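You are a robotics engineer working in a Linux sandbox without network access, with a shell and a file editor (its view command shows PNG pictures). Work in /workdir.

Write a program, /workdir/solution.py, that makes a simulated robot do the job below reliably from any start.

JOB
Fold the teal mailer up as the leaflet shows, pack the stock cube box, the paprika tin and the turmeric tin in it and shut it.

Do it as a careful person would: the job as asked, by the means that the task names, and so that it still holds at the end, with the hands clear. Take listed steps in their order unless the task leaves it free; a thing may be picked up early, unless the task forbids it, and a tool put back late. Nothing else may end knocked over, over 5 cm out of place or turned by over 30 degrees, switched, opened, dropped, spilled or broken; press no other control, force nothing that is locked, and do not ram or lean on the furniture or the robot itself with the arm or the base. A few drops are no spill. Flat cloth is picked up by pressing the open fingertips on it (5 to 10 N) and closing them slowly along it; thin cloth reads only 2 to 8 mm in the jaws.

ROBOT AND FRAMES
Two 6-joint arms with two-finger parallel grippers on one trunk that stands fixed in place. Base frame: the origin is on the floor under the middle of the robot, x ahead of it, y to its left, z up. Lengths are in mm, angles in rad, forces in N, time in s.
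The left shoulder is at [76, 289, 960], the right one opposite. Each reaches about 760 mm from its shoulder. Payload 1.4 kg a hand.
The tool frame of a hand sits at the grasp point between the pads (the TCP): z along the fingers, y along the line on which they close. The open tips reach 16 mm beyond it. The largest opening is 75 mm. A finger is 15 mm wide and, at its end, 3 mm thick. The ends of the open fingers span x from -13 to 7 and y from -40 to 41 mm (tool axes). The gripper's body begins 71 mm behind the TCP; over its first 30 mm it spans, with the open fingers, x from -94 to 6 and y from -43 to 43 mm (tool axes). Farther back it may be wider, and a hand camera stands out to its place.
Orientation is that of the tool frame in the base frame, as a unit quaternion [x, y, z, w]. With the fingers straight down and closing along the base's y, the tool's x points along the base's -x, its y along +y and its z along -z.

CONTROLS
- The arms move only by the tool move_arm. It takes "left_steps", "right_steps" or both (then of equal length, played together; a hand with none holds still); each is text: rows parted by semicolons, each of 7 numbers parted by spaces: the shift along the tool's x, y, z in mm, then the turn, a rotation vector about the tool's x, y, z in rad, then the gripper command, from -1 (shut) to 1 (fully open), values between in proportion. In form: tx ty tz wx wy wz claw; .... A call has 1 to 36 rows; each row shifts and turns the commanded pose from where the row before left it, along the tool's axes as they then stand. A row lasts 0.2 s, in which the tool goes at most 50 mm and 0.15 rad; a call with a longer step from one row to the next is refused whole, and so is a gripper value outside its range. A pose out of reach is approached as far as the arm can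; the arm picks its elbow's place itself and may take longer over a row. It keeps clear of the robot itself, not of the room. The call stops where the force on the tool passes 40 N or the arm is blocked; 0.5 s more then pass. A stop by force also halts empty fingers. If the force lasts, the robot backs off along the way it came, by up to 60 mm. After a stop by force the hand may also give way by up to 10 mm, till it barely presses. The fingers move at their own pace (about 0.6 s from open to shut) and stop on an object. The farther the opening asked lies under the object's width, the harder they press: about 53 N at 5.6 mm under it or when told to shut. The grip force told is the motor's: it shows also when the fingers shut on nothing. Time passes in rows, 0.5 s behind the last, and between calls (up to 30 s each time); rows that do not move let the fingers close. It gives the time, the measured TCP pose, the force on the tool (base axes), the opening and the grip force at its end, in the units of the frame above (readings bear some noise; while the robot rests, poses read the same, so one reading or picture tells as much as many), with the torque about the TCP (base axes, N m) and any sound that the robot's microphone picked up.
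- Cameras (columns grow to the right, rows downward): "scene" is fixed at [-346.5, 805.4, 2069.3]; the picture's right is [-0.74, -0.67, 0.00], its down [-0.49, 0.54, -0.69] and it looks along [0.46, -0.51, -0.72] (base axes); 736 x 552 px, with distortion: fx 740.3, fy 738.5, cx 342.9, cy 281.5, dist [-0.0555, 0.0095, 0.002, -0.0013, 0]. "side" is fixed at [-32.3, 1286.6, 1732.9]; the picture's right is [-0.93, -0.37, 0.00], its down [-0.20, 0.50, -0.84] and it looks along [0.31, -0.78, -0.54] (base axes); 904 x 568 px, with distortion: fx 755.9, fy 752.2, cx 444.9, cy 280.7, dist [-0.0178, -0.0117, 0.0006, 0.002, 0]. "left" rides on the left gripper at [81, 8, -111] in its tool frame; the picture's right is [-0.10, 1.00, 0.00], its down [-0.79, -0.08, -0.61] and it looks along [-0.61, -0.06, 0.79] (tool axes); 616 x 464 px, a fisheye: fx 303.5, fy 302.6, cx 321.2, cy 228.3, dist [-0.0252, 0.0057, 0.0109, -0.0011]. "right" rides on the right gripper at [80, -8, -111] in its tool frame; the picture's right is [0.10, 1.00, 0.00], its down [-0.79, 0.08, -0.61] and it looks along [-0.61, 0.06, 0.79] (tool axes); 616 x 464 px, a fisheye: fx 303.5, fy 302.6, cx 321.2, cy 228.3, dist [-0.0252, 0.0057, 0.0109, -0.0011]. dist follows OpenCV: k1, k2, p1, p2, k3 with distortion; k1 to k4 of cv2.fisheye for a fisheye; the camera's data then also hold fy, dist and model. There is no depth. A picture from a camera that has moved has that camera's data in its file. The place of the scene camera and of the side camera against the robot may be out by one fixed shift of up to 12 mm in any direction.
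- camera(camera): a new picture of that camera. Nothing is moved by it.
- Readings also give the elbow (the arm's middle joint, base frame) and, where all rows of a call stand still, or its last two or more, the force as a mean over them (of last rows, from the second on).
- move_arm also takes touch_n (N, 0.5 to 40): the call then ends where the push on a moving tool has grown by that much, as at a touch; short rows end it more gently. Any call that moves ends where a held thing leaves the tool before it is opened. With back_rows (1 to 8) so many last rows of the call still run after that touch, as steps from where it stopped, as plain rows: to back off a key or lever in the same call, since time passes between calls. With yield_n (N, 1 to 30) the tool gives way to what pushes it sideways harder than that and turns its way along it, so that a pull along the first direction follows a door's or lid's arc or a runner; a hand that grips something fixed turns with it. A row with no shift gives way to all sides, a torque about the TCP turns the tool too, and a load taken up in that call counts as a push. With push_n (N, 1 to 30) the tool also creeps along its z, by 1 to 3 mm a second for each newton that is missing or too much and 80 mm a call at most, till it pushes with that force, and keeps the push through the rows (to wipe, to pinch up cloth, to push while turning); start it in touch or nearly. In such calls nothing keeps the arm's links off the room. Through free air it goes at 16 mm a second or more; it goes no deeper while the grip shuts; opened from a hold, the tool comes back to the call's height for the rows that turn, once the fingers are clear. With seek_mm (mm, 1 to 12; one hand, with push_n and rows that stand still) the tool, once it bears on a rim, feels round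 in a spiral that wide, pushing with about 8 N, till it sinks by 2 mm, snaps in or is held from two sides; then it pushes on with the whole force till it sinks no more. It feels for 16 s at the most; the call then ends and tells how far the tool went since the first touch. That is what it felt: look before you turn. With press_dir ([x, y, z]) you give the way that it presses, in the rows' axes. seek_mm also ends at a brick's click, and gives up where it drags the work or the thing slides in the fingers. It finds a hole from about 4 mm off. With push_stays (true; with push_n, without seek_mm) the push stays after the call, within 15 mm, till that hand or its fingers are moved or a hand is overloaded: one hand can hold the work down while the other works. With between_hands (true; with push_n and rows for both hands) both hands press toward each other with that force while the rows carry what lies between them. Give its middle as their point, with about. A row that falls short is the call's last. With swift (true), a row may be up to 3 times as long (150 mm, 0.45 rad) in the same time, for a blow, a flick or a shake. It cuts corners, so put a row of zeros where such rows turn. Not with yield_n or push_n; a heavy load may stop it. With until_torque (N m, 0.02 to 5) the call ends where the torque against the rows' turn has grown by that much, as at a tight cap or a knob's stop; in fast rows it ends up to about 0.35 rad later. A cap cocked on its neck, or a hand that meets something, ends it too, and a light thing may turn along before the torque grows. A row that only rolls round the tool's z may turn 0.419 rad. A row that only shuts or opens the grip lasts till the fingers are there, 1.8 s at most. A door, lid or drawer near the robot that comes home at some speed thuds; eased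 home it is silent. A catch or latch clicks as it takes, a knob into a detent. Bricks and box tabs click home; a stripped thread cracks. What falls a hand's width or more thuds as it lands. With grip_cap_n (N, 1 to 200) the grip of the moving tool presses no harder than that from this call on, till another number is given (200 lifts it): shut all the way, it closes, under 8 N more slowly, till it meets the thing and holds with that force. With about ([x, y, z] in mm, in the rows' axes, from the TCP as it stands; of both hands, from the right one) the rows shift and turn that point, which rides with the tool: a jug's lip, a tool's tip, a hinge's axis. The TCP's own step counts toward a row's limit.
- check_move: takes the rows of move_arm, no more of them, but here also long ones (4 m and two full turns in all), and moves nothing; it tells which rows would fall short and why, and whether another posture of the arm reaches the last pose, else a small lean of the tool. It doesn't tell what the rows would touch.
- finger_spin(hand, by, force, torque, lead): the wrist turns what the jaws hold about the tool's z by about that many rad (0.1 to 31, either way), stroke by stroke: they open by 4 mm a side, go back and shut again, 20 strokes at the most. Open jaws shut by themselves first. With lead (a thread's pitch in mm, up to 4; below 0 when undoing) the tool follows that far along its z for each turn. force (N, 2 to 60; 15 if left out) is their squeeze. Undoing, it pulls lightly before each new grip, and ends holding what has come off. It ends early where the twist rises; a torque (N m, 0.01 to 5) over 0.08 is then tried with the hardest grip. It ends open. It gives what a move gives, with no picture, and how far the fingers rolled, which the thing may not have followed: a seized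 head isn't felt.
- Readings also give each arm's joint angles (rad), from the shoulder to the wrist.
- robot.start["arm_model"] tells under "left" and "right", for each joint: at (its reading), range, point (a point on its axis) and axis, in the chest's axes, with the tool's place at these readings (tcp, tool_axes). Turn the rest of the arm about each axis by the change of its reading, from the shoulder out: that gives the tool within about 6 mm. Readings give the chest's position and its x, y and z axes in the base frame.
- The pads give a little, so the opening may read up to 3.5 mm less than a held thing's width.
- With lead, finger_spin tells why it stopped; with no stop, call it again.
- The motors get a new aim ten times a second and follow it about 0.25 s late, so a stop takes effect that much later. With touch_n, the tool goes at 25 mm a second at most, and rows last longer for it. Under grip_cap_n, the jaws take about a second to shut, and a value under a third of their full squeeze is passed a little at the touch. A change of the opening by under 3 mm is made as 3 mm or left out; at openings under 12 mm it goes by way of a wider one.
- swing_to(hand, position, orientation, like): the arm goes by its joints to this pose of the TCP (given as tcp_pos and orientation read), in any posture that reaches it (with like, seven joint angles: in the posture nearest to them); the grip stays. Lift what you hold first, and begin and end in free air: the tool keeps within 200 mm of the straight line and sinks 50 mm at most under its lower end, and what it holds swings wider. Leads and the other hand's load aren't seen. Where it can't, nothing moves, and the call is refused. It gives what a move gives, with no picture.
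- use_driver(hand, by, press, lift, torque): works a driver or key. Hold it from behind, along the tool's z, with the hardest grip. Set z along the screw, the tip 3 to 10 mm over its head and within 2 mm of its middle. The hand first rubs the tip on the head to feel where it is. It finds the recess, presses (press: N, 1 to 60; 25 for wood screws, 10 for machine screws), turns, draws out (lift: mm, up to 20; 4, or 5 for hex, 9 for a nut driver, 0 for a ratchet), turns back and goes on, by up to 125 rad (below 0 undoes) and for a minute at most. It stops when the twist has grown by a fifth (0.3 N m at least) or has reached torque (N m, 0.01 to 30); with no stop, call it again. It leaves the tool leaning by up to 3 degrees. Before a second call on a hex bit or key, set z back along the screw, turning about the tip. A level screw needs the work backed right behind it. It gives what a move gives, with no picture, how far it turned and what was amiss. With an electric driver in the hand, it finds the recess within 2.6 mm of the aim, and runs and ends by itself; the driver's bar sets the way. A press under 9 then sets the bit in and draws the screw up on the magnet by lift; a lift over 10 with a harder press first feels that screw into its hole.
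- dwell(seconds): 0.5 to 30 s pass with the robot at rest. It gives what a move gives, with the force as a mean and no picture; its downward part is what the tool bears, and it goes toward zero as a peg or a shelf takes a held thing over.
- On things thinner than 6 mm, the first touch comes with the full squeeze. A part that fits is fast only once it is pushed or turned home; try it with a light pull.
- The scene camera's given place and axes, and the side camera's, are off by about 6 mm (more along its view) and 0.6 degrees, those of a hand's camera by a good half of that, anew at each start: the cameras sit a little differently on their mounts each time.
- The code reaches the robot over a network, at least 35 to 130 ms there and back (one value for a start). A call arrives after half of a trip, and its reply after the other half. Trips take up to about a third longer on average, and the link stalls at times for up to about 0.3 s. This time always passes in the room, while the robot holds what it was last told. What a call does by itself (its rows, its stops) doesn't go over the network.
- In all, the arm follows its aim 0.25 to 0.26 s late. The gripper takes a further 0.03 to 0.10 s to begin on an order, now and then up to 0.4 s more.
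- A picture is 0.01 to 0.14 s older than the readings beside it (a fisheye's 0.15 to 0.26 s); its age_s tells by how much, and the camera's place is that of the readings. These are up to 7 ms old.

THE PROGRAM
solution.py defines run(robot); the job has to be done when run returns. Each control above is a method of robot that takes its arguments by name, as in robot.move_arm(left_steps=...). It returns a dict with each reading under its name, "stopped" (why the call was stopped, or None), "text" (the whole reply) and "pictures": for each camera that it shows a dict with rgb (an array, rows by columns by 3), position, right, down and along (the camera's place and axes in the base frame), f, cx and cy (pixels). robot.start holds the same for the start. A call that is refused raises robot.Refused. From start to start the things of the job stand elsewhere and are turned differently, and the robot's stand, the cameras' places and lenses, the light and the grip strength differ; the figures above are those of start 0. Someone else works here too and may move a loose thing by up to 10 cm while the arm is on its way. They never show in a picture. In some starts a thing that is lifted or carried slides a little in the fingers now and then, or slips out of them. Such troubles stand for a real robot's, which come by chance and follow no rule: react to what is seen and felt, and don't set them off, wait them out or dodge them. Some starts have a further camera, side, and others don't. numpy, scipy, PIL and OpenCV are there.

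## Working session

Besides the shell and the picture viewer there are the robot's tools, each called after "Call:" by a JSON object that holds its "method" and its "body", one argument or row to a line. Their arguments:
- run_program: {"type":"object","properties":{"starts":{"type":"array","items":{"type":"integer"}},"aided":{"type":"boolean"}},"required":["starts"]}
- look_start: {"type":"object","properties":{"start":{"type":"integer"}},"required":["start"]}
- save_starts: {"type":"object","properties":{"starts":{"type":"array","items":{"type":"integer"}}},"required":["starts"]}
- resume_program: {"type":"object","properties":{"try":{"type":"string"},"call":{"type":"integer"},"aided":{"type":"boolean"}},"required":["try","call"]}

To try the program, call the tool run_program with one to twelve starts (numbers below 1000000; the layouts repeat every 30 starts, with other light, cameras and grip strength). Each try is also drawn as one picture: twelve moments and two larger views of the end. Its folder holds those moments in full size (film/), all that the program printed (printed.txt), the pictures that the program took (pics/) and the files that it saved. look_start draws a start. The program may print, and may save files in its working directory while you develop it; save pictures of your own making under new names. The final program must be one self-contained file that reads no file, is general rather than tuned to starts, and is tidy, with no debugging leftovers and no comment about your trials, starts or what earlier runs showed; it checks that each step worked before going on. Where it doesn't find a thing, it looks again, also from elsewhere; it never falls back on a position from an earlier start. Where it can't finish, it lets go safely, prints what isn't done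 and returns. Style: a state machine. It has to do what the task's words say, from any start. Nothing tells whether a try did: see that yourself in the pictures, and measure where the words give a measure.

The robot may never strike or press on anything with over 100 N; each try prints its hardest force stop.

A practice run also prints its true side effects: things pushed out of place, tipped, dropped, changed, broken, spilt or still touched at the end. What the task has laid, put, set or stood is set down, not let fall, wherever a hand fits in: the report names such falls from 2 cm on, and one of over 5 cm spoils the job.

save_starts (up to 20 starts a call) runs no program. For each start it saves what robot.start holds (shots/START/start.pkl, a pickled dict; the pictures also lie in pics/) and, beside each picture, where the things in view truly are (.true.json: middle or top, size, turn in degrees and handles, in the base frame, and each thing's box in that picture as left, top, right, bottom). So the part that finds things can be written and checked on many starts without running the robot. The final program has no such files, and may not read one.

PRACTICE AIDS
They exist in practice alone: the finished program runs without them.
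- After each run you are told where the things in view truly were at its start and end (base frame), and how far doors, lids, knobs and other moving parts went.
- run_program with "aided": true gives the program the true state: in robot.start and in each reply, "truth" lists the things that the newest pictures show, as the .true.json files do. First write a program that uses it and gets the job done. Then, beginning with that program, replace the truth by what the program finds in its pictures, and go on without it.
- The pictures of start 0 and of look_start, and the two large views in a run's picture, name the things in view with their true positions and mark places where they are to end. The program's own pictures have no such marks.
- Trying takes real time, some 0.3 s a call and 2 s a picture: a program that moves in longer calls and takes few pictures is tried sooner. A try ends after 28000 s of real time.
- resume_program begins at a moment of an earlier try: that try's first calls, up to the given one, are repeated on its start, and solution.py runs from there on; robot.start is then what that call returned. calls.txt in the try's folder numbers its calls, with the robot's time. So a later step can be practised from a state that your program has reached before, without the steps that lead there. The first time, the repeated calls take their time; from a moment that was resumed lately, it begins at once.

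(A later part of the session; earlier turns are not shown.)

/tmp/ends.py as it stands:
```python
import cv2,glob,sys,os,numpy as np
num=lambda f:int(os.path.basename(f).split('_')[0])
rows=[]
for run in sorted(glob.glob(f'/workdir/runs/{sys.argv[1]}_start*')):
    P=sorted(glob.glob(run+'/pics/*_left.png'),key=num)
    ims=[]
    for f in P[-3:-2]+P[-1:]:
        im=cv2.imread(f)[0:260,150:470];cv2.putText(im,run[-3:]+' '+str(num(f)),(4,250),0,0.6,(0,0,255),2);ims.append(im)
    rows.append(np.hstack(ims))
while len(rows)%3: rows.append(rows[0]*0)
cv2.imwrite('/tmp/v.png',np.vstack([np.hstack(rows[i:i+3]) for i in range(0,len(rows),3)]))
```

Call:
{"method": "run_program", "body": {
  "starts": [249,257,255,247,241,242,244,253,260,266]
}}

```text
start 249: the program ran to its end; ended at 1644 s after 856 calls; force stops 0; side effects: none; picture: runs/112_start249/film.png
truly, at the start (base frame, mm): teal mailer middle [472.0, 160.0, 741.0], turned -84.0 degrees; stock cube box middle [548.0, -142.0, 762.0], turned 93.0 degrees; teal mailer inside top [476.0, 160.0, 743.0], turned -84.0 degrees; paprika tin middle [633.0, -138.0, 762.0], turned 93.0 degrees; turmeric tin middle [718.0, -133.0, 762.0], turned 93.0 degrees; teal mailer front wall middle [385.0, 151.0, 741.0], turned to 0.0 degrees (shut 90.0, open 0.0); teal mailer left front ear middle [374.0, 271.0, 741.0], turned to -0.0 degrees (shut 90.0, open 0.0); teal mailer right front ear middle [399.0, 30.0, 741.0], turned to -0.0 degrees (shut 90.0, open 0.0); teal mailer left outer wall middle [459.0, 287.0, 741.0], turned to -0.0 degrees (shut 90.0, open 0.0); teal mailer left wall top middle [456.0, 319.0, 741.0], turned to 0.0 degrees (shut 90.0, open 0.0); teal mailer right outer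 wall middle [486.0, 33.0, 741.0], turned to -0.0 degrees (shut 90.0, open 0.0); teal mailer left inner wall middle [452.0, 351.0, 741.0], turned to 0.0 degrees (shut 90.0, open 0.0); teal mailer right wall top middle [489.0, 1.0, 741.0], turned to 0.0 degrees (shut 90.0, open 0.0); teal mailer back wall middle [560.0, 169.0, 741.0], turned to -0.0 degrees (shut 90.0, open 0.0); teal mailer right inner wall middle [493.0, -31.0, 741.0], turned to 0.0 degrees (shut 90.0, open 0.0); teal mailer left back ear middle [546.0, 289.0, 741.0], turned to 0.0 degrees (shut 90.0, open 0.0)
truly, at the end (base frame, mm): teal mailer left wall top middle [419.0, 168.0, 800.0], turned to 80.8 degrees (shut 90.0, open 0.0); teal mailer right wall top middle [440.0, -21.0, 800.0], turned to 83.1 degrees (shut 90.0, open 0.0); teal mailer lid middle [430.0, 73.0, 797.0], turned to 91.5 degrees (shut 90.0, open 0.0); teal mailer left lid wing middle [420.0, 156.0, 776.0], turned to 98.9 degrees (shut 90.0, open 0.0); teal mailer left inner wall middle [419.0, 164.0, 772.0], turned to 98.4 degrees (shut 90.0, open 0.0); teal mailer left outer wall middle [418.0, 171.0, 771.0], turned to 89.6 degrees (shut 90.0, open 0.0); teal mailer front wall middle [370.0, 66.0, 770.0], turned to 89.3 degrees (shut 90.0, open 0.0); teal mailer tuck flap middle [374.0, 67.0, 770.0], turned to 88.0 degrees (shut 90.0, open 0.0); teal mailer right lid wing middle [440.0, -14.0, 776.0], turned to 89.0 degrees (shut 90.0, open 0.0); teal mailer right inner wall middle [440.0, -18.0, 772.0], turned to 96.2 degrees (shut 90.0, open 0.0); teal mailer right outer wall middle [441.0, -25.0, 771.0], turned to 89.6 degrees (shut 90.0, open 0.0); teal mailer back wall middle [488.0, 80.0, 771.0], turned to 90.7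 degrees (shut 90.0, open 0.0); goods board middle [633.0, -138.0, 746.0], turned 93.0 degrees
truly, parts that move: teal mailer front wall turns from 90 (shut) to 0 (open) degrees: 0 at the start, 0 to 156.4 on the way, 89.3 at the end; teal mailer left front ear turns from 90 (shut) to 0 (open) degrees: -0 at the start, -58.6 to 147.2 on the way, 89.5 at the end; teal mailer right front ear turns from 90 (shut) to 0 (open) degrees: -0 at the start, -58.6 to 151 on the way, 89.5 at the end; teal mailer left outer wall turns from 90 (shut) to 0 (open) degrees: -0 at the start, -0.1 to 90.4 on the way, 89.6 at the end; teal mailer left wall top turns from 90 (shut) to 0 (open) degrees: 0 at the start, 0 to 98.8 on the way, 80.8 at the end; teal mailer right outer wall turns from 90 (shut) to 0 (open) degrees: -0 at the start, -0 to 90.5 on the way, 89.6 at the end; teal mailer left inner wall turns from 90 (shut) to 0 (open) degrees: 0 at the start, 0 to 110.4 on the way, 98.4 at the end; teal mailer right wall top turns from 90 (shut) to 0 (open) degrees: 0 at the start, 0 to 98.2 on the way, 83.1 at the end
Once more: lift the left wing.
Once more: fold the right wing.
Once more: fold the right wing.
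Once more: fold the right wing.
Trouble (fold the right wing): there is no room for the hands.
Done: the mailer is folded, packed and shut.

start 257: the program ran to its end; ended at 1602 s after 869 calls; force stops 0; side effects: none; picture: runs/112_start257/film.png
truly, at the start (base frame, mm): teal mailer middle [449.0, 5.0, 741.0], turned -86.0 degrees; stock cube box middle [659.0, -268.0, 762.0], turned -54.0 degrees; teal mailer inside top [453.0, 5.0, 743.0], turned -86.0 degrees; paprika tin middle [590.0, -317.0, 762.0], turned -54.0 degrees; turmeric tin middle [521.0, -367.0, 762.0], turned -54.0 degrees; teal mailer front wall middle [362.0, -1.0, 741.0], turned to -0.0 degrees (shut 90.0, open 0.0); teal mailer left front ear middle [355.0, 120.0, 741.0], turned to -0.0 degrees (shut 90.0, open 0.0); teal mailer right front ear middle [371.0, -121.0, 741.0], turned to -0.0 degrees (shut 90.0, open 0.0); teal mailer left outer wall middle [441.0, 132.0, 741.0], turned to -0.0 degrees (shut 90.0, open 0.0); teal mailer left wall top middle [438.0, 165.0, 741.0], turned to 0.0 degrees (shut 90.0, open 0.0); teal mailer left inner wall middle [436.0, 196.0, 741.0], turned to 0.0 degrees (shut 90.0, open 0.0); teal mailer right outer wall middle [458.0, -122.0, 741.0], turned to -0.0 degrees (shut 90.0, open 0.0); teal mailer right wall top middle [460.0, -154.0, 741.0], turned to 0.0 degrees (shut 90.0, open 0.0); teal mailer back wall middle [537.0, 11.0, 741.0], turned to -0.0 degrees (shut 90.0, open 0.0); teal mailer left back ear middle [528.0, 132.0, 741.0], turned to 0.0 degrees (shut 90.0, open 0.0); teal mailer right inner wall middle [462.0, -186.0, 741.0], turned to 0.0 degrees (shut 90.0, open 0.0)
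truly, at the end (base frame, mm): teal mailer right wall top middle [422.0, -22.0, 800.0], turned to 82.1 degrees (shut 90.0, open 0.0); teal mailer left wall top middle [438.0, 168.0, 800.0], turned to 80.8 degrees (shut 90.0, open 0.0); teal mailer lid middle [431.0, 73.0, 797.0], turned to 91.4 degrees (shut 90.0, open 0.0); teal mailer right lid wing middle [423.0, -12.0, 776.0], turned to 93.2 degrees (shut 90.0, open 0.0); teal mailer right inner wall middle [422.0, -18.0, 772.0], turned to 97.2 degrees (shut 90.0, open 0.0); teal mailer right outer wall middle [422.0, -25.0, 771.0], turned to 89.6 degrees (shut 90.0, open 0.0); teal mailer left lid wing middle [437.0, 157.0, 776.0], turned to 96.4 degrees (shut 90.0, open 0.0); teal mailer left inner wall middle [437.0, 164.0, 772.0], turned to 98.4 degrees (shut 90.0, open 0.0); teal mailer left outer wall middle [438.0, 171.0, 771.0], turned to 89.6 degrees (shut 90.0, open 0.0); teal mailer front wall middle [371.0, 78.0, 770.0], turned to 89.3 degrees (shut 90.0, open 0.0); teal mailer tuck flap middle [374.0, 78.0, 769.0], turned to 88.1 degrees (shut 90.0, open 0.0); teal mailer back wall middle [488.0, 68.0, 771.0], turned to 90.9 degrees (shut 90.0, open 0.0)
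truly, parts that move: teal mailer front wall turns from 90 (shut) to 0 (open) degrees: -0 at the start, -0.1 to 151.7 on the way, 89.3 at the end; teal mailer left front ear turns from 90 (shut) to 0 (open) degrees: -0 at the start, -41.5 to 144.4 on the way, 89.5 at the end; teal mailer right front ear turns from 90 (shut) to 0 (open) degrees: -0 at the start, -41.5 to 145.1 on the way, 89.5 at the end; teal mailer left outer wall turns from 90 (shut) to 0 (open) degrees: -0 at the start, -0 to 90.4 on the way, 89.6 at the end; teal mailer left wall top turns from 90 (shut) to 0 (open) degrees: 0 at the start, 0 to 98.7 on the way, 80.8 at the end; teal mailer left inner wall turns from 90 (shut) to 0 (open) degrees: 0 at the start, 0 to 106.1 on the way, 98.4 at the end; teal mailer right outer wall turns from 90 (shut) to 0 (open) degrees: -0 at the start, -0 to 90.5 on the way, 89.6 at the end; teal mailer right wall top turns from 90 (shut) to 0 (open) degrees: 0 at the start, -0.6 to 97.8 on the way, 82.1 at the end
Once more: lift the left wing.
Once more: set the back wall.
Done: the mailer is folded, packed and shut.

start 255: the program ran to its end; ended at 1526 s after 844 calls; force stops 0; side effects: none; picture: runs/112_start255/film.png
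truly, at the start (base frame, mm): teal mailer middle [459.0, 252.0, 741.0], turned -90.0 degrees; stock cube box middle [689.0, -59.0, 762.0], turned -53.0 degrees; teal mailer inside top [463.0, 252.0, 743.0], turned -90.0 degrees; paprika tin middle [621.0, -110.0, 762.0], turned -53.0 degrees; turmeric tin middle [553.0, -162.0, 762.0], turned -53.0 degrees; teal mailer front wall middle [372.0, 252.0, 741.0], turned to 0.0 degrees (shut 90.0, open 0.0); teal mailer right front ear middle [372.0, 131.0, 741.0], turned to -0.0 degrees (shut 90.0, open 0.0); teal mailer left front ear middle [374.0, 374.0, 741.0], turned to -0.0 degrees (shut 90.0, open 0.0); teal mailer right outer wall middle [458.0, 124.0, 741.0], turned to -0.0 degrees (shut 90.0, open 0.0); teal mailer right inner wall middle [458.0, 60.0, 741.0], turned to 0.0 degrees (shut 90.0, open 0.0); teal mailer right wall top middle [458.0, 92.0, 741.0], turned to 0.0 degrees (shut 90.0, open 0.0); teal mailer left outer wall middle [460.0, 379.0, 741.0], turned to -0.0 degrees (shut 90.0, open 0.0); teal mailer left wall top middle [461.0, 412.0, 741.0], turned to 0.0 degrees (shut 90.0, open 0.0); teal mailer back wall middle [548.0, 251.0, 741.0], turned to -0.0 degrees (shut 90.0, open 0.0); teal mailer right back ear middle [545.0, 130.0, 741.0], turned to 0.0 degrees (shut 90.0, open 0.0); teal mailer left inner wall middle [461.0, 443.0, 741.0], turned to 0.0 degrees (shut 90.0, open 0.0)
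truly, at the end (base frame, mm): teal mailer right wall top middle [418.0, -39.0, 800.0], turned to 82.2 degrees (shut 90.0, open 0.0); teal mailer left wall top middle [394.0, 150.0, 800.0], turned to 83.2 degrees (shut 90.0, open 0.0); teal mailer lid middle [406.0, 56.0, 797.0], turned to 91.5 degrees (shut 90.0, open 0.0); teal mailer right lid wing middle [417.0, -30.0, 776.0], turned to 90.3 degrees (shut 90.0, open 0.0); teal mailer right inner wall middle [417.0, -35.0, 772.0], turned to 97.0 degrees (shut 90.0, open 0.0); teal mailer right outer wall middle [418.0, -42.0, 771.0], turned to 89.6 degrees (shut 90.0, open 0.0); teal mailer left lid wing middle [396.0, 139.0, 776.0], turned to 97.9 degrees (shut 90.0, open 0.0); teal mailer front wall middle [347.0, 48.0, 770.0], turned to 89.5 degrees (shut 90.0, open 0.0); teal mailer tuck flap middle [350.0, 49.0, 769.0], turned to 88.0 degrees (shut 90.0, open 0.0); teal mailer left inner wall middle [394.0, 146.0, 772.0], turned to 96.0 degrees (shut 90.0, open 0.0); teal mailer left outer wall middle [393.0, 153.0, 771.0], turned to 89.6 degrees (shut 90.0, open 0.0); teal mailer back wall middle [464.0, 63.0, 771.0], turned to 90.8 degrees (shut 90.0, open 0.0); goods board middle [621.0, -110.0, 746.0], turned -53.0 degrees
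truly, parts that move: teal mailer front wall turns from 90 (shut) to 0 (open) degrees: 0 at the start, 0 to 152.9 on the way, 89.5 at the end; teal mailer right front ear turns from 90 (shut) to 0 (open) degrees: -0 at the start, -46.4 to 144.9 on the way, 89.5 at the end; teal mailer left front ear turns from 90 (shut) to 0 (open) degrees: -0 at the start, -46.4 to 144.9 on the way, 89.5 at the end; teal mailer right outer wall turns from 90 (shut) to 0 (open) degrees: -0 at the start, -0 to 90.5 on the way, 89.6 at the end; teal mailer right inner wall turns from 90 (shut) to 0 (open) degrees: 0 at the start, 0 to 107.6 on the way, 97 at the end; teal mailer right wall top turns from 90 (shut) to 0 (open) degrees: 0 at the start, 0 to 97.9 on the way, 82.2 at the end; teal mailer left outer wall turns from 90 (shut) to 0 (open) degrees: -0 at the start, -0 to 90.5 on the way, 89.6 at the end; teal mailer left wall top turns from 90 (shut) to 0 (open) degrees: 0 at the start, 0 to 98.7 on the way, 83.2 at the end
Once more: fold the right wing.
Done: the mailer is folded, packed and shut.

start 247: the program ran to its end; ended at 1415 s after 779 calls; force stops 0; side effects: none; picture: runs/112_start247/film.png
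truly, at the start (base frame, mm): teal mailer middle [440.0, 37.0, 741.0], turned -68.0 degrees; stock cube box middle [542.0, -317.0, 762.0], turned -112.0 degrees; teal mailer inside top [444.0, 39.0, 743.0], turned -68.0 degrees; paprika tin middle [464.0, -285.0, 762.0], turned -112.0 degrees; turmeric tin middle [385.0, -253.0, 762.0], turned -112.0 degrees; teal mailer left front ear middle [314.0, 116.0, 741.0], turned to -0.0 degrees (shut 90.0, open 0.0); teal mailer front wall middle [359.0, 4.0, 741.0], turned to 0.0 degrees (shut 90.0, open 0.0); teal mailer right front ear middle [406.0, -108.0, 741.0], turned to -0.0 degrees (shut 90.0, open 0.0); goods board middle [464.0, -285.0, 746.0], turned -112.0 degrees; teal mailer left outer wall middle [392.0, 155.0, 741.0], turned to -0.0 degrees (shut 90.0, open 0.0); teal mailer left wall top middle [379.0, 185.0, 741.0], turned to 0.0 degrees (shut 90.0, open 0.0); teal mailer left inner wall middle [367.0, 215.0, 741.0], turned to 0.0 degrees (shut 90.0, open 0.0); teal mailer right inner wall middle [513.0, -140.0, 741.0], turned to 0.0 degrees (shut 90.0, open 0.0); teal mailer right wall top middle [501.0, -111.0, 741.0], turned to 0.0 degrees (shut 90.0, open 0.0); teal mailer right outer wall middle [488.0, -81.0, 741.0], turned to -0.0 degrees (shut 90.0, open 0.0); teal mailer left back ear middle [474.0, 182.0, 741.0], turned to 0.0 degrees (shut 90.0, open 0.0)
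truly, at the end (base frame, mm): teal mailer left wall top middle [430.0, 160.0, 800.0], turned to 82.8 degrees (shut 90.0, open 0.0); teal mailer right wall top middle [428.0, -31.0, 800.0], turned to 84.6 degrees (shut 90.0, open 0.0); teal mailer lid middle [430.0, 65.0, 797.0], turned to 91.3 degrees (shut 90.0, open 0.0); teal mailer left lid wing middle [430.0, 149.0, 776.0], turned to 98.0 degrees (shut 90.0, open 0.0); teal mailer left inner wall middle [430.0, 156.0, 772.0], turned to 96.5 degrees (shut 90.0, open 0.0); teal mailer left outer wall middle [430.0, 163.0, 771.0], turned to 89.6 degrees (shut 90.0, open 0.0); teal mailer front wall middle [370.0, 65.0, 770.0], turned to 89.4 degrees (shut 90.0, open 0.0); teal mailer tuck flap middle [373.0, 65.0, 769.0], turned to 88.2 degrees (shut 90.0, open 0.0); teal mailer right lid wing middle [429.0, -21.0, 776.0], turned to 93.8 degrees (shut 90.0, open 0.0); teal mailer right inner wall middle [429.0, -27.0, 772.0], turned to 94.7 degrees (shut 90.0, open 0.0); teal mailer right outer wall middle [428.0, -34.0, 771.0], turned to 89.5 degrees (shut 90.0, open 0.0); teal mailer back wall middle [488.0, 64.0, 771.0], turned to 91.0 degrees (shut 90.0, open 0.0); goods board middle [464.0, -285.0, 746.0], turned -112.0 degrees
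truly, parts that move: teal mailer left front ear turns from 90 (shut) to 0 (open) degrees: -0 at the start, -52.1 to 149.3 on the way, 89.5 at the end; teal mailer front wall turns from 90 (shut) to 0 (open) degrees: 0 at the start, 0 to 154.5 on the way, 89.4 at the end; teal mailer right front ear turns from 90 (shut) to 0 (open) degrees: -0 at the start, -52.1 to 147.7 on the way, 89.5 at the end; teal mailer left outer wall turns from 90 (shut) to 0 (open) degrees: -0 at the start, -0 to 90.4 on the way, 89.6 at the end; teal mailer left wall top turns from 90 (shut) to 0 (open) degrees: 0 at the start, 0 to 98.4 on the way, 82.8 at the end; teal mailer left inner wall turns from 90 (shut) to 0 (open) degrees: 0 at the start, 0 to 110.5 on the way, 96.5 at the end; teal mailer right inner wall turns from 90 (shut) to 0 (open) degrees: 0 at the start, 0 to 110.7 on the way, 94.7 at the end; teal mailer right wall top turns from 90 (shut) to 0 (open) degrees: 0 at the start, 0 to 97.8 on the way, 84.6 at the end
Trouble (pack the paprika tin): the paprika tin is not under the hand.
Once more: pack the paprika tin.
Done: the mailer is folded, packed and shut.

start 241: the program ran to its end; ended at 1465 s after 779 calls; force stops 0; side effects: none; picture: runs/112_start241/film.png
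truly, at the start (base frame, mm): teal mailer middle [408.0, 227.0, 741.0], turned -99.0 degrees; stock cube box middle [503.0, -135.0, 762.0], turned 90.0 degrees; teal mailer inside top [412.0, 227.0, 743.0], turned -99.0 degrees; paprika tin middle [588.0, -135.0, 762.0], turned 90.0 degrees; turmeric tin middle [673.0, -134.0, 762.0], turned 90.0 degrees; teal mailer front wall middle [321.0, 240.0, 741.0], turned to 0.0 degrees (shut 90.0, open 0.0); teal mailer right front ear middle [304.0, 120.0, 741.0], turned to -0.0 degrees (shut 90.0, open 0.0); teal mailer right outer wall middle [389.0, 101.0, 741.0], turned to -0.0 degrees (shut 90.0, open 0.0); teal mailer left front ear middle [341.0, 360.0, 741.0], turned to -0.0 degrees (shut 90.0, open 0.0); teal mailer right wall top middle [384.0, 69.0, 741.0], turned to 0.0 degrees (shut 90.0, open 0.0); teal mailer back wall middle [495.0, 214.0, 741.0], turned to -0.0 degrees (shut 90.0, open 0.0); teal mailer left outer wall middle [427.0, 353.0, 741.0], turned to -0.0 degrees (shut 90.0, open 0.0); teal mailer right inner wall middle [379.0, 38.0, 741.0], turned to 0.0 degrees (shut 90.0, open 0.0); teal mailer right back ear middle [476.0, 94.0, 741.0], turned to 0.0 degrees (shut 90.0, open 0.0); teal mailer left wall top middle [432.0, 385.0, 741.0], turned to 0.0 degrees (shut 90.0, open 0.0); teal mailer left back ear middle [512.0, 334.0, 741.0], turned to 0.0 degrees (shut 90.0, open 0.0)
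truly, at the end (base frame, mm): teal mailer right wall top middle [418.0, -45.0, 800.0], turned to 85.4 degrees (shut 90.0, open 0.0); teal mailer lid middle [424.0, 50.0, 797.0], turned to 91.5 degrees (shut 90.0, open 0.0); teal mailer left wall top middle [428.0, 145.0, 800.0], turned to 83.3 degrees (shut 90.0, open 0.0); teal mailer right lid wing middle [419.0, -36.0, 776.0], turned to 91.4 degrees (shut 90.0, open 0.0); teal mailer right inner wall middle [418.0, -41.0, 772.0], turned to 93.9 degrees (shut 90.0, open 0.0); teal mailer right outer wall middle [418.0, -48.0, 771.0], turned to 89.5 degrees (shut 90.0, open 0.0); teal mailer front wall middle [364.0, 53.0, 770.0], turned to 89.5 degrees (shut 90.0, open 0.0); teal mailer tuck flap middle [367.0, 53.0, 769.0], turned to 88.0 degrees (shut 90.0, open 0.0); teal mailer left lid wing middle [428.0, 134.0, 776.0], turned to 96.9 degrees (shut 90.0, open 0.0); teal mailer left inner wall middle [428.0, 141.0, 772.0], turned to 95.9 degrees (shut 90.0, open 0.0); teal mailer left outer wall middle [429.0, 148.0, 771.0], turned to 89.6 degrees (shut 90.0, open 0.0); teal mailer back wall middle [482.0, 47.0, 771.0], turned to 90.8 degrees (shut 90.0, open 0.0); goods board middle [588.0, -134.0, 746.0], turned 90.0 degrees
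truly, parts that move: teal mailer front wall turns from 90 (shut) to 0 (open) degrees: 0 at the start, 0 to 153 on the way, 89.5 at the end; teal mailer right front ear turns from 90 (shut) to 0 (open) degrees: -0 at the start, -46.6 to 149.7 on the way, 89.5 at the end; teal mailer right outer wall turns from 90 (shut) to 0 (open) degrees: -0 at the start, -0 to 90.5 on the way, 89.5 at the end; teal mailer left front ear turns from 90 (shut) to 0 (open) degrees: -0 at the start, -46.6 to 146.4 on the way, 89.5 at the end; teal mailer right wall top turns from 90 (shut) to 0 (open) degrees: 0 at the start, -2.3 to 97.9 on the way, 85.4 at the end; teal mailer back wall turns from 90 (shut) to 0 (open) degrees: -0 at the start, -0.1 to 154.6 on the way, 90.8 at the end; teal mailer left outer wall turns from 90 (shut) to 0 (open) degrees: -0 at the start, -0 to 90.4 on the way, 89.6 at the end; teal mailer right inner wall turns from 90 (shut) to 0 (open) degrees: 0 at the start, -2.1 to 110 on the way, 93.9 at the end
Done: the mailer is folded, packed and shut.

start 242: the program ran to its end; ended at 1478 s after 797 calls; force stops 0; side effects: none; picture: runs/112_start242/film.png
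truly, at the start (base frame, mm): teal mailer middle [439.0, 197.0, 741.0], turned -80.0 degrees; stock cube box middle [432.0, -128.0, 762.0], turned 68.0 degrees; teal mailer inside top [443.0, 197.0, 743.0], turned -80.0 degrees; paprika tin middle [511.0, -159.0, 762.0], turned 68.0 degrees; turmeric tin middle [590.0, -191.0, 762.0], turned 68.0 degrees; teal mailer front wall middle [353.0, 181.0, 741.0], turned to 0.0 degrees (shut 90.0, open 0.0); teal mailer right front ear middle [376.0, 62.0, 741.0], turned to -0.0 degrees (shut 90.0, open 0.0); teal mailer left front ear middle [332.0, 300.0, 741.0], turned to -0.0 degrees (shut 90.0, open 0.0); teal mailer right outer wall middle [462.0, 71.0, 741.0], turned to -0.0 degrees (shut 90.0, open 0.0); teal mailer right wall top middle [468.0, 39.0, 741.0], turned to 0.0 degrees (shut 90.0, open 0.0); teal mailer left outer wall middle [417.0, 322.0, 741.0], turned to -0.0 degrees (shut 90.0, open 0.0); teal mailer right inner wall middle [474.0, 8.0, 741.0], turned to 0.0 degrees (shut 90.0, open 0.0); teal mailer left wall top middle [411.0, 354.0, 741.0], turned to 0.0 degrees (shut 90.0, open 0.0); teal mailer back wall middle [526.0, 212.0, 741.0], turned to -0.0 degrees (shut 90.0, open 0.0); teal mailer left inner wall middle [405.0, 385.0, 741.0], turned to 0.0 degrees (shut 90.0, open 0.0); teal mailer right back ear middle [546.0, 93.0, 741.0], turned to 0.0 degrees (shut 90.0, open 0.0)
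truly, at the end (base frame, mm): teal mailer left wall top middle [419.0, 171.0, 800.0], turned to 83.3 degrees (shut 90.0, open 0.0); teal mailer right wall top middle [410.0, -19.0, 800.0], turned to 84.2 degrees (shut 90.0, open 0.0); teal mailer lid middle [415.0, 76.0, 797.0], turned to 91.3 degrees (shut 90.0, open 0.0); teal mailer left lid wing middle [419.0, 161.0, 776.0], turned to 96.0 degrees (shut 90.0, open 0.0); teal mailer right lid wing middle [411.0, -11.0, 776.0], turned to 89.6 degrees (shut 90.0, open 0.0); teal mailer left inner wall middle [419.0, 168.0, 772.0], turned to 96.0 degrees (shut 90.0, open 0.0); teal mailer left outer wall middle [419.0, 175.0, 771.0], turned to 89.6 degrees (shut 90.0, open 0.0); teal mailer right inner wall middle [410.0, -15.0, 772.0], turned to 95.0 degrees (shut 90.0, open 0.0); teal mailer right outer wall middle [410.0, -22.0, 771.0], turned to 89.5 degrees (shut 90.0, open 0.0); teal mailer front wall middle [355.0, 79.0, 770.0], turned to 89.5 degrees (shut 90.0, open 0.0); teal mailer tuck flap middle [358.0, 79.0, 769.0], turned to 88.2 degrees (shut 90.0, open 0.0); teal mailer back wall middle [473.0, 74.0, 771.0], turned to 90.9 degrees (shut 90.0, open 0.0); goods board middle [511.0, -159.0, 746.0], turned 68.0 degrees
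truly, parts that move: teal mailer front wall turns from 90 (shut) to 0 (open) degrees: 0 at the start, 0 to 152.6 on the way, 89.5 at the end; teal mailer right front ear turns from 90 (shut) to 0 (open) degrees: -0 at the start, -44.9 to 147.1 on the way, 89.5 at the end; teal mailer left front ear turns from 90 (shut) to 0 (open) degrees: -0 at the start, -44.9 to 151.3 on the way, 89.5 at the end; teal mailer right outer wall turns from 90 (shut) to 0 (open) degrees: -0 at the start, -0 to 90.5 on the way, 89.5 at the end; teal mailer right wall top turns from 90 (shut) to 0 (open) degrees: 0 at the start, -0.5 to 97.8 on the way, 84.2 at the end; teal mailer left outer wall turns from 90 (shut) to 0 (open) degrees: -0 at the start, -0 to 90.4 on the way, 89.6 at the end; teal mailer right inner wall turns from 90 (shut) to 0 (open) degrees: 0 at the start, -0.4 to 110.2 on the way, 95 at the end; teal mailer left wall top turns from 90 (shut) to 0 (open) degrees: 0 at the start, 0 to 98.4 on the way, 83.3 at the end
Done: the mailer is folded, packed and shut.

start 244: the program ran to its end; ended at 1787 s after 949 calls; force stops 0; side effects: none; picture: runs/112_start244/film.png
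truly, at the start (base frame, mm): teal mailer middle [502.0, 274.0, 741.0], turned -95.0 degrees; stock cube box middle [631.0, -65.0, 762.0], turned -79.0 degrees; teal mailer inside top [506.0, 274.0, 743.0], turned -95.0 degrees; paprika tin middle [548.0, -81.0, 762.0], turned -79.0 degrees; turmeric tin middle [464.0, -98.0, 762.0], turned -79.0 degrees; teal mailer right front ear middle [406.0, 160.0, 741.0], turned to -0.0 degrees (shut 90.0, open 0.0); teal mailer front wall middle [415.0, 281.0, 741.0], turned to 0.0 degrees (shut 90.0, open 0.0); teal mailer right outer wall middle [492.0, 147.0, 741.0], turned to -0.0 degrees (shut 90.0, open 0.0); teal mailer right wall top middle [489.0, 115.0, 741.0], turned to 0.0 degrees (shut 90.0, open 0.0); teal mailer right inner wall middle [486.0, 83.0, 741.0], turned to 0.0 degrees (shut 90.0, open 0.0); teal mailer left front ear middle [426.0, 402.0, 741.0], turned to -0.0 degrees (shut 90.0, open 0.0); teal mailer right back ear middle [578.0, 146.0, 741.0], turned to 0.0 degrees (shut 90.0, open 0.0); teal mailer left outer wall middle [512.0, 401.0, 741.0], turned to -0.0 degrees (shut 90.0, open 0.0); teal mailer back wall middle [590.0, 267.0, 741.0], turned to -0.0 degrees (shut 90.0, open 0.0); teal mailer left wall top middle [515.0, 433.0, 741.0], turned to 0.0 degrees (shut 90.0, open 0.0)
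truly, at the end (base frame, mm): teal mailer left wall top middle [413.0, 181.0, 800.0], turned to 81.8 degrees (shut 90.0, open 0.0); teal mailer right wall top middle [418.0, -9.0, 800.0], turned to 82.2 degrees (shut 90.0, open 0.0); teal mailer lid middle [416.0, 86.0, 797.0], turned to 91.4 degrees (shut 90.0, open 0.0); teal mailer left lid wing middle [414.0, 170.0, 776.0], turned to 98.8 degrees (shut 90.0, open 0.0); teal mailer left inner wall middle [413.0, 177.0, 772.0], turned to 97.4 degrees (shut 90.0, open 0.0); teal mailer left outer wall middle [413.0, 184.0, 771.0], turned to 89.6 degrees (shut 90.0, open 0.0); teal mailer right lid wing middle [418.0, 0.0, 776.0], turned to 91.8 degrees (shut 90.0, open 0.0); teal mailer right inner wall middle [418.0, -5.0, 772.0], turned to 97.1 degrees (shut 90.0, open 0.0); teal mailer right outer wall middle [418.0, -13.0, 771.0], turned to 89.6 degrees (shut 90.0, open 0.0); teal mailer front wall middle [356.0, 85.0, 770.0], turned to 89.4 degrees (shut 90.0, open 0.0); teal mailer tuck flap middle [360.0, 85.0, 769.0], turned to 88.1 degrees (shut 90.0, open 0.0); teal mailer back wall middle [474.0, 87.0, 771.0], turned to 90.9 degrees (shut 90.0, open 0.0); goods board middle [548.0, -81.0, 746.0], turned -79.0 degrees
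truly, parts that move: teal mailer right front ear turns from 90 (shut) to 0 (open) degrees: -0 at the start, -39.9 to 147.8 on the way, 89.5 at the end; teal mailer front wall turns from 90 (shut) to 0 (open) degrees: 0 at the start, 0 to 151.2 on the way, 89.4 at the end; teal mailer right outer wall turns from 90 (shut) to 0 (open) degrees: -0 at the start, -0 to 90.5 on the way, 89.6 at the end; teal mailer right wall top turns from 90 (shut) to 0 (open) degrees: 0 at the start, -0.5 to 97.8 on the way, 82.2 at the end; teal mailer right inner wall turns from 90 (shut) to 0 (open) degrees: 0 at the start, -0.4 to 109.7 on the way, 97.1 at the end; teal mailer left front ear turns from 90 (shut) to 0 (open) degrees: -0 at the start, -39.9 to 141.9 on the way, 89.5 at the end; teal mailer right back ear turns from 90 (shut) to 0 (open) degrees: 0 at the start, -30.3 to 139 on the way, 89.5 at the end; teal mailer left outer wall turns from 90 (shut) to 0 (open) degrees: -0 at the start, -0 to 90.4 on the way, 89.6 at the end
Done: the mailer is folded, packed and shut.

start 253: the program ran to its end; ended at 1837 s after 929 calls; force stops 0; side effects: none; picture: runs/112_start253/film.png
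truly, at the start (base frame, mm): teal mailer middle [337.0, 221.0, 741.0], turned -115.0 degrees; stock cube box middle [594.0, -46.0, 762.0], turned -80.0 degrees; teal mailer inside top [341.0, 219.0, 743.0], turned -115.0 degrees; paprika tin middle [511.0, -61.0, 762.0], turned -80.0 degrees; turmeric tin middle [427.0, -76.0, 762.0], turned -80.0 degrees; blue lead middle [556.0, -460.0, 743.0]; teal mailer front wall middle [258.0, 258.0, 741.0], turned to 0.0 degrees (shut 90.0, open 0.0); teal mailer back wall middle [417.0, 184.0, 741.0], turned to -0.0 degrees (shut 90.0, open 0.0); teal mailer left outer wall middle [391.0, 336.0, 741.0], turned to -0.0 degrees (shut 90.0, open 0.0); teal mailer left front ear middle [310.0, 367.0, 741.0], turned to -0.0 degrees (shut 90.0, open 0.0); yellow lead middle [556.0, -610.0, 743.0]; teal mailer right outer wall middle [283.0, 106.0, 741.0], turned to -0.0 degrees (shut 90.0, open 0.0); teal mailer right front ear middle [207.0, 148.0, 741.0], turned to -0.0 degrees (shut 90.0, open 0.0); teal mailer left wall top middle [405.0, 366.0, 741.0], turned to 0.0 degrees (shut 90.0, open 0.0); red lead middle [556.0, -310.0, 743.0]; teal mailer left back ear middle [467.0, 294.0, 741.0], turned to 0.0 degrees (shut 90.0, open 0.0)
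truly, at the end (base frame, mm): teal mailer right wall top middle [407.0, 15.0, 800.0], turned to 83.0 degrees (shut 90.0, open 0.0); teal mailer lid middle [406.0, 110.0, 797.0], turned to 91.5 degrees (shut 90.0, open 0.0); teal mailer left wall top middle [404.0, 206.0, 800.0], turned to 81.6 degrees (shut 90.0, open 0.0); teal mailer right lid wing middle [407.0, 26.0, 776.0], turned to 97.0 degrees (shut 90.0, open 0.0); teal mailer right inner wall middle [407.0, 19.0, 772.0], turned to 96.2 degrees (shut 90.0, open 0.0); teal mailer right outer wall middle [407.0, 12.0, 771.0], turned to 89.6 degrees (shut 90.0, open 0.0); teal mailer front wall middle [346.0, 109.0, 770.0], turned to 89.1 degrees (shut 90.0, open 0.0); teal mailer tuck flap middle [349.0, 109.0, 769.0], turned to 88.0 degrees (shut 90.0, open 0.0); teal mailer left lid wing middle [404.0, 194.0, 776.0], turned to 99.8 degrees (shut 90.0, open 0.0); teal mailer left inner wall middle [404.0, 202.0, 772.0], turned to 97.6 degrees (shut 90.0, open 0.0); teal mailer left outer wall middle [404.0, 209.0, 771.0], turned to 89.6 degrees (shut 90.0, open 0.0); teal mailer back wall middle [464.0, 111.0, 771.0], turned to 90.8 degrees (shut 90.0, open 0.0); goods board middle [510.0, -60.0, 746.0], turned -80.0 degrees
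truly, parts that move: teal mailer front wall turns from 90 (shut) to 0 (open) degrees: 0 at the start, 0 to 151.6 on the way, 89.1 at the end; teal mailer back wall turns from 90 (shut) to 0 (open) degrees: -0 at the start, -0.1 to 155.5 on the way, 90.8 at the end; teal mailer left outer wall turns from 90 (shut) to 0 (open) degrees: -0 at the start, -0 to 90.4 on the way, 89.6 at the end; teal mailer left front ear turns from 90 (shut) to 0 (open) degrees: -0 at the start, -41.4 to 147.5 on the way, 89.5 at the end; teal mailer right outer wall turns from 90 (shut) to 0 (open) degrees: -0 at the start, -0.1 to 90.5 on the way, 89.6 at the end; teal mailer right front ear turns from 90 (shut) to 0 (open) degrees: -0 at the start, -41.4 to 147 on the way, 89.5 at the end; teal mailer left wall top turns from 90 (shut) to 0 (open) degrees: 0 at the start, 0 to 98.4 on the way, 81.6 at the end; teal mailer left back ear turns from 90 (shut) to 0 (open) degrees: 0 at the start, -54.6 to 146.4 on the way, 89.5 at the end
Trouble (turn the left back ear in): there is no room for the hands.
Once more: turn the left back ear in.
Once more: turn the left back ear in.
Once more: turn the left back ear in.
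Trouble (pack the turmeric tin): the turmeric tin has moved.
Once more: pack the turmeric tin.
Done: the mailer is folded, packed and shut.

start 260: the program ran to its end; ended at 1765 s after 930 calls; force stops 0; side effects: none; picture: runs/112_start260/film.png
truly, at the start (base frame, mm): teal mailer middle [403.0, 194.0, 741.0], turned -43.0 degrees; stock cube box middle [586.0, -135.0, 762.0], turned -51.0 degrees; teal mailer inside top [405.0, 197.0, 743.0], turned -43.0 degrees; paprika tin middle [520.0, -188.0, 762.0], turned -51.0 degrees; turmeric tin middle [454.0, -241.0, 762.0], turned -51.0 degrees; goods board middle [520.0, -188.0, 746.0], turned -51.0 degrees; teal mailer front wall middle [343.0, 130.0, 741.0], turned to 0.0 degrees (shut 90.0, open 0.0); teal mailer left front ear middle [255.0, 213.0, 741.0], turned to -0.0 degrees (shut 90.0, open 0.0); teal mailer right front ear middle [432.0, 48.0, 741.0], turned to -0.0 degrees (shut 90.0, open 0.0); teal mailer left outer wall middle [309.0, 281.0, 741.0], turned to -0.0 degrees (shut 90.0, open 0.0); teal mailer left wall top middle [285.0, 303.0, 741.0], turned to 0.0 degrees (shut 90.0, open 0.0); teal mailer right outer wall middle [496.0, 107.0, 741.0], turned to -0.0 degrees (shut 90.0, open 0.0); teal mailer left inner wall middle [262.0, 324.0, 741.0], turned to 0.0 degrees (shut 90.0, open 0.0); teal mailer back wall middle [463.0, 259.0, 741.0], turned to -0.0 degrees (shut 90.0, open 0.0); teal mailer right wall top middle [520.0, 85.0, 741.0], turned to 0.0 degrees (shut 90.0, open 0.0); teal mailer left back ear middle [373.0, 340.0, 741.0], turned to 0.0 degrees (shut 90.0, open 0.0)
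truly, at the end (base frame, mm): teal mailer right wall top middle [424.0, -36.0, 800.0], turned to 82.1 degrees (shut 90.0, open 0.0); teal mailer left wall top middle [429.0, 154.0, 800.0], turned to 81.5 degrees (shut 90.0, open 0.0); teal mailer lid middle [427.0, 59.0, 797.0], turned to 91.3 degrees (shut 90.0, open 0.0); teal mailer right lid wing middle [424.0, -26.0, 776.0], turned to 95.0 degrees (shut 90.0, open 0.0); teal mailer left lid wing middle [429.0, 142.0, 776.0], turned to 101.2 degrees (shut 90.0, open 0.0); teal mailer right inner wall middle [424.0, -32.0, 772.0], turned to 97.2 degrees (shut 90.0, open 0.0); teal mailer right outer wall middle [423.0, -39.0, 771.0], turned to 89.6 degrees (shut 90.0, open 0.0); teal mailer left inner wall middle [429.0, 150.0, 772.0], turned to 97.7 degrees (shut 90.0, open 0.0); teal mailer left outer wall middle [429.0, 158.0, 771.0], turned to 89.6 degrees (shut 90.0, open 0.0); teal mailer front wall middle [367.0, 61.0, 770.0], turned to 89.4 degrees (shut 90.0, open 0.0); teal mailer tuck flap middle [370.0, 61.0, 769.0], turned to 88.2 degrees (shut 90.0, open 0.0); teal mailer back wall middle [485.0, 57.0, 771.0], turned to 91.0 degrees (shut 90.0, open 0.0); goods board middle [520.0, -188.0, 746.0], turned -51.0 degrees
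truly, parts that move: teal mailer front wall turns from 90 (shut) to 0 (open) degrees: 0 at the start, 0 to 153.6 on the way, 89.4 at the end; teal mailer left front ear turns from 90 (shut) to 0 (open) degrees: -0 at the start, -49 to 145.9 on the way, 89.5 at the end; teal mailer right front ear turns from 90 (shut) to 0 (open) degrees: -0 at the start, -49 to 149.1 on the way, 89.5 at the end; teal mailer left outer wall turns from 90 (shut) to 0 (open) degrees: -0 at the start, -0 to 90.4 on the way, 89.6 at the end; teal mailer left wall top turns from 90 (shut) to 0 (open) degrees: 0 at the start, 0 to 98.8 on the way, 81.5 at the end; teal mailer right outer wall turns from 90 (shut) to 0 (open) degrees: -0 at the start, -0 to 90.4 on the way, 89.6 at the end; teal mailer left inner wall turns from 90 (shut) to 0 (open) degrees: 0 at the start, 0 to 103.9 on the way, 97.7 at the end; teal mailer back wall turns from 90 (shut) to 0 (open) degrees: -0 at the start, -0.1 to 155.8 on the way, 91 at the end
Done: the mailer is folded, packed and shut.

start 266: the program ran to its end; ended at 1440 s after 786 calls; force stops 0; side effects: none; picture: runs/112_start266/film.png
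truly, at the start (base frame, mm): teal mailer middle [318.0, -35.0, 741.0], turned -96.0 degrees; stock cube box middle [397.0, -356.0, 762.0], turned 123.0 degrees; teal mailer inside top [322.0, -35.0, 743.0], turned -96.0 degrees; paprika tin middle [468.0, -310.0, 762.0], turned 123.0 degrees; turmeric tin middle [539.0, -264.0, 762.0], turned 123.0 degrees; teal mailer front wall middle [231.0, -26.0, 741.0], turned to 0.0 degrees (shut 90.0, open 0.0); teal mailer left front ear middle [245.0, 95.0, 741.0], turned to -0.0 degrees (shut 90.0, open 0.0); teal mailer left outer wall middle [332.0, 92.0, 741.0], turned to -0.0 degrees (shut 90.0, open 0.0); teal mailer back wall middle [406.0, -44.0, 741.0], turned to -0.0 degrees (shut 90.0, open 0.0); teal mailer right front ear middle [219.0, -146.0, 741.0], turned to -0.0 degrees (shut 90.0, open 0.0); goods board middle [468.0, -310.0, 746.0], turned 123.0 degrees; teal mailer right outer wall middle [305.0, -162.0, 741.0], turned to -0.0 degrees (shut 90.0, open 0.0); teal mailer right inner wall middle [298.0, -226.0, 741.0], turned to 0.0 degrees (shut 90.0, open 0.0); teal mailer left wall top middle [335.0, 124.0, 741.0], turned to 0.0 degrees (shut 90.0, open 0.0); teal mailer left back ear middle [417.0, 76.0, 741.0], turned to 0.0 degrees (shut 90.0, open 0.0); teal mailer right wall top middle [301.0, -194.0, 741.0], turned to 0.0 degrees (shut 90.0, open 0.0)
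truly, at the end (base frame, mm): teal mailer right wall top middle [419.0, -22.0, 800.0], turned to 81.5 degrees (shut 90.0, open 0.0); teal mailer left wall top middle [425.0, 169.0, 800.0], turned to 80.9 degrees (shut 90.0, open 0.0); teal mailer lid middle [422.0, 73.0, 797.0], turned to 91.3 degrees (shut 90.0, open 0.0); teal mailer right lid wing middle [420.0, -14.0, 776.0], turned to 89.0 degrees (shut 90.0, open 0.0); teal mailer left lid wing middle [425.0, 158.0, 776.0], turned to 95.1 degrees (shut 90.0, open 0.0); teal mailer right inner wall middle [419.0, -18.0, 772.0], turned to 97.7 degrees (shut 90.0, open 0.0); teal mailer left inner wall middle [425.0, 165.0, 772.0], turned to 98.3 degrees (shut 90.0, open 0.0); teal mailer right outer wall middle [419.0, -25.0, 771.0], turned to 89.6 degrees (shut 90.0, open 0.0); teal mailer left outer wall middle [425.0, 172.0, 771.0], turned to 89.6 degrees (shut 90.0, open 0.0); teal mailer front wall middle [363.0, 75.0, 770.0], turned to 89.4 degrees (shut 90.0, open 0.0); teal mailer tuck flap middle [366.0, 75.0, 769.0], turned to 88.3 degrees (shut 90.0, open 0.0); teal mailer back wall middle [480.0, 72.0, 771.0], turned to 91.0 degrees (shut 90.0, open 0.0); goods board middle [468.0, -310.0, 746.0], turned 123.0 degrees
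truly, parts that move: teal mailer front wall turns from 90 (shut) to 0 (open) degrees: 0 at the start, 0 to 149.8 on the way, 89.4 at the end; teal mailer left front ear turns from 90 (shut) to 0 (open) degrees: -0 at the start, -34.6 to 149.6 on the way, 89.5 at the end; teal mailer left outer wall turns from 90 (shut) to 0 (open) degrees: -0 at the start, -0 to 90.4 on the way, 89.6 at the end; teal mailer back wall turns from 90 (shut) to 0 (open) degrees: -0 at the start, -0.1 to 155.3 on the way, 91 at the end; teal mailer right front ear turns from 90 (shut) to 0 (open) degrees: -0 at the start, -34.6 to 147.8 on the way, 89.5 at the end; teal mailer right outer wall turns from 90 (shut) to 0 (open) degrees: -0 at the start, -0 to 90.5 on the way, 89.6 at the end; teal mailer right inner wall turns from 90 (shut) to 0 (open) degrees: 0 at the start, 0 to 110.6 on the way, 97.7 at the end; teal mailer left wall top turns from 90 (shut) to 0 (open) degrees: 0 at the start, 0 to 98.5 on the way, 80.9 at the end
Done: the mailer is folded, packed and shut.
```

```bash
cd /workdir; python3 /tmp/ends.py 112; cmp solution.py runs/112_start249/solution.py && echo same; for d in runs/112_*; do echo $d $(tail -1 $d/printed.txt); done
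```

```text
same
runs/112_start241 Done: the mailer is folded, packed and shut.
runs/112_start242 Done: the mailer is folded, packed and shut.
runs/112_start244 Done: the mailer is folded, packed and shut.
runs/112_start247 Done: the mailer is folded, packed and shut.
runs/112_start249 Done: the mailer is folded, packed and shut.
runs/112_start253 Done: the mailer is folded, packed and shut.
runs/112_start255 Done: the mailer is folded, packed and shut.
runs/112_start257 Done: the mailer is folded, packed and shut.
runs/112_start260 Done: the mailer is folded, packed and shut.
runs/112_start266 Done: the mailer is folded, packed and shut.
```

View /tmp/v.png

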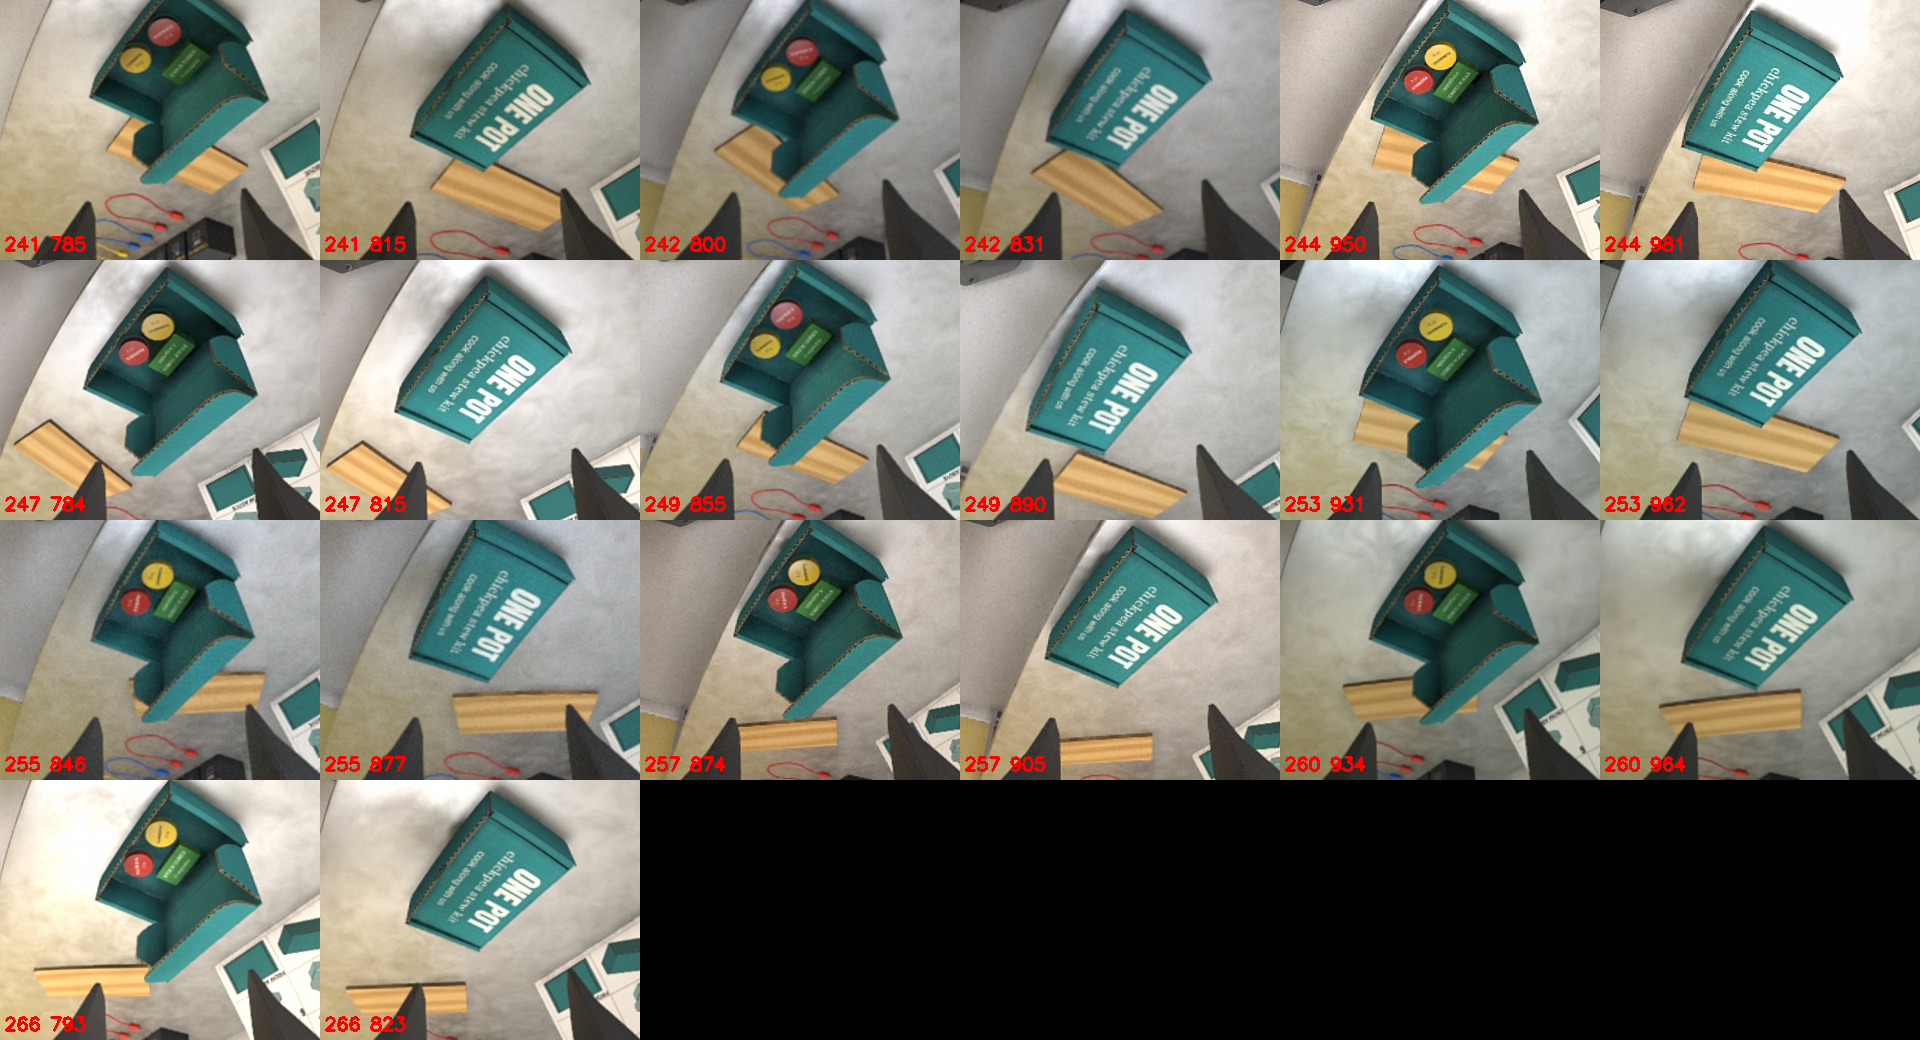

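```bash
cd /workdir; cmp solution.py bak/solution_112.py && echo "identical to tested file"; grep -n "^import\|^from" solution.py; echo ---; grep -n -i "open(\|pickle\|truth\|#dev\|\.note(\|imwrite\|np\.load\|debug\|todo\|layout\|earlier run" solution.py; echo ---; grep -n "print(" solution.py; echo ---; grep -n "#" solution.py | cut -c1-110 | head -40; tail -5 solution.py
```

```text
identical to tested file
8:import re
9:from collections import Counter
10:from contextlib import suppress
11:from copy import copy
12:from enum import Enum
13:from functools import cached_property, lru_cache, partial
14:from itertools import accumulate, product
15:from operator import itemgetter
17:import numpy as np
18:import cv2
19:from scipy.ndimage import map_coordinates
20:from scipy.optimize import least_squares
21:from scipy.spatial import ConvexHull, QhullError
22:from scipy.spatial.transform import Rotation
---
---
1815:def without_print(image, size):
1821:    tint = without_print(np.max([view.overhead(view.tints[name], TABLE + 26) for view in views], 0), 7)
1840:    tints = [without_print(view.tints[name], 26 * scale) for view, scale in zip(views, scales)]
2560:            print('Done: the mailer is folded, packed and shut.')
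2567:            print(f'Once more: {self.step}.')
2594:        print(f'Not done: {"; ".join(steps)}.')
2602:                print(f'Trouble ({self.step}): {str(trouble)[:100]}.')
---
25:# ---------------------------------------------------------------- geometry
109:# ---------------------------------------------------------------- kinematics
207:# ---------------------------------------------------------------- cameras
343:# ---------------------------------------------------------------- arms
527:# ---------------------------------------------------------------- the flat blank
623:# ---------------------------------------------------------------- the mailer
747:# ---------------------------------------------------------------- keeping clear
1013:# ---------------------------------------------------------------- working with the hands
1385:# ---------------------------------------------------------------- the folds
1801:# ---------------------------------------------------------------- seeing the goods
1868:# ---------------------------------------------------------------- packing
2050:# ---------------------------------------------------------------- seeing the mailer
2288:# ---------------------------------------------------------------- looking
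2487:# ---------------------------------------------------------------- the job
                state = State.RECOVER if self.mishaps < MOST_MISHAPS else State.GIVE_UP


def run(robot):
    Job(robot).run()
```

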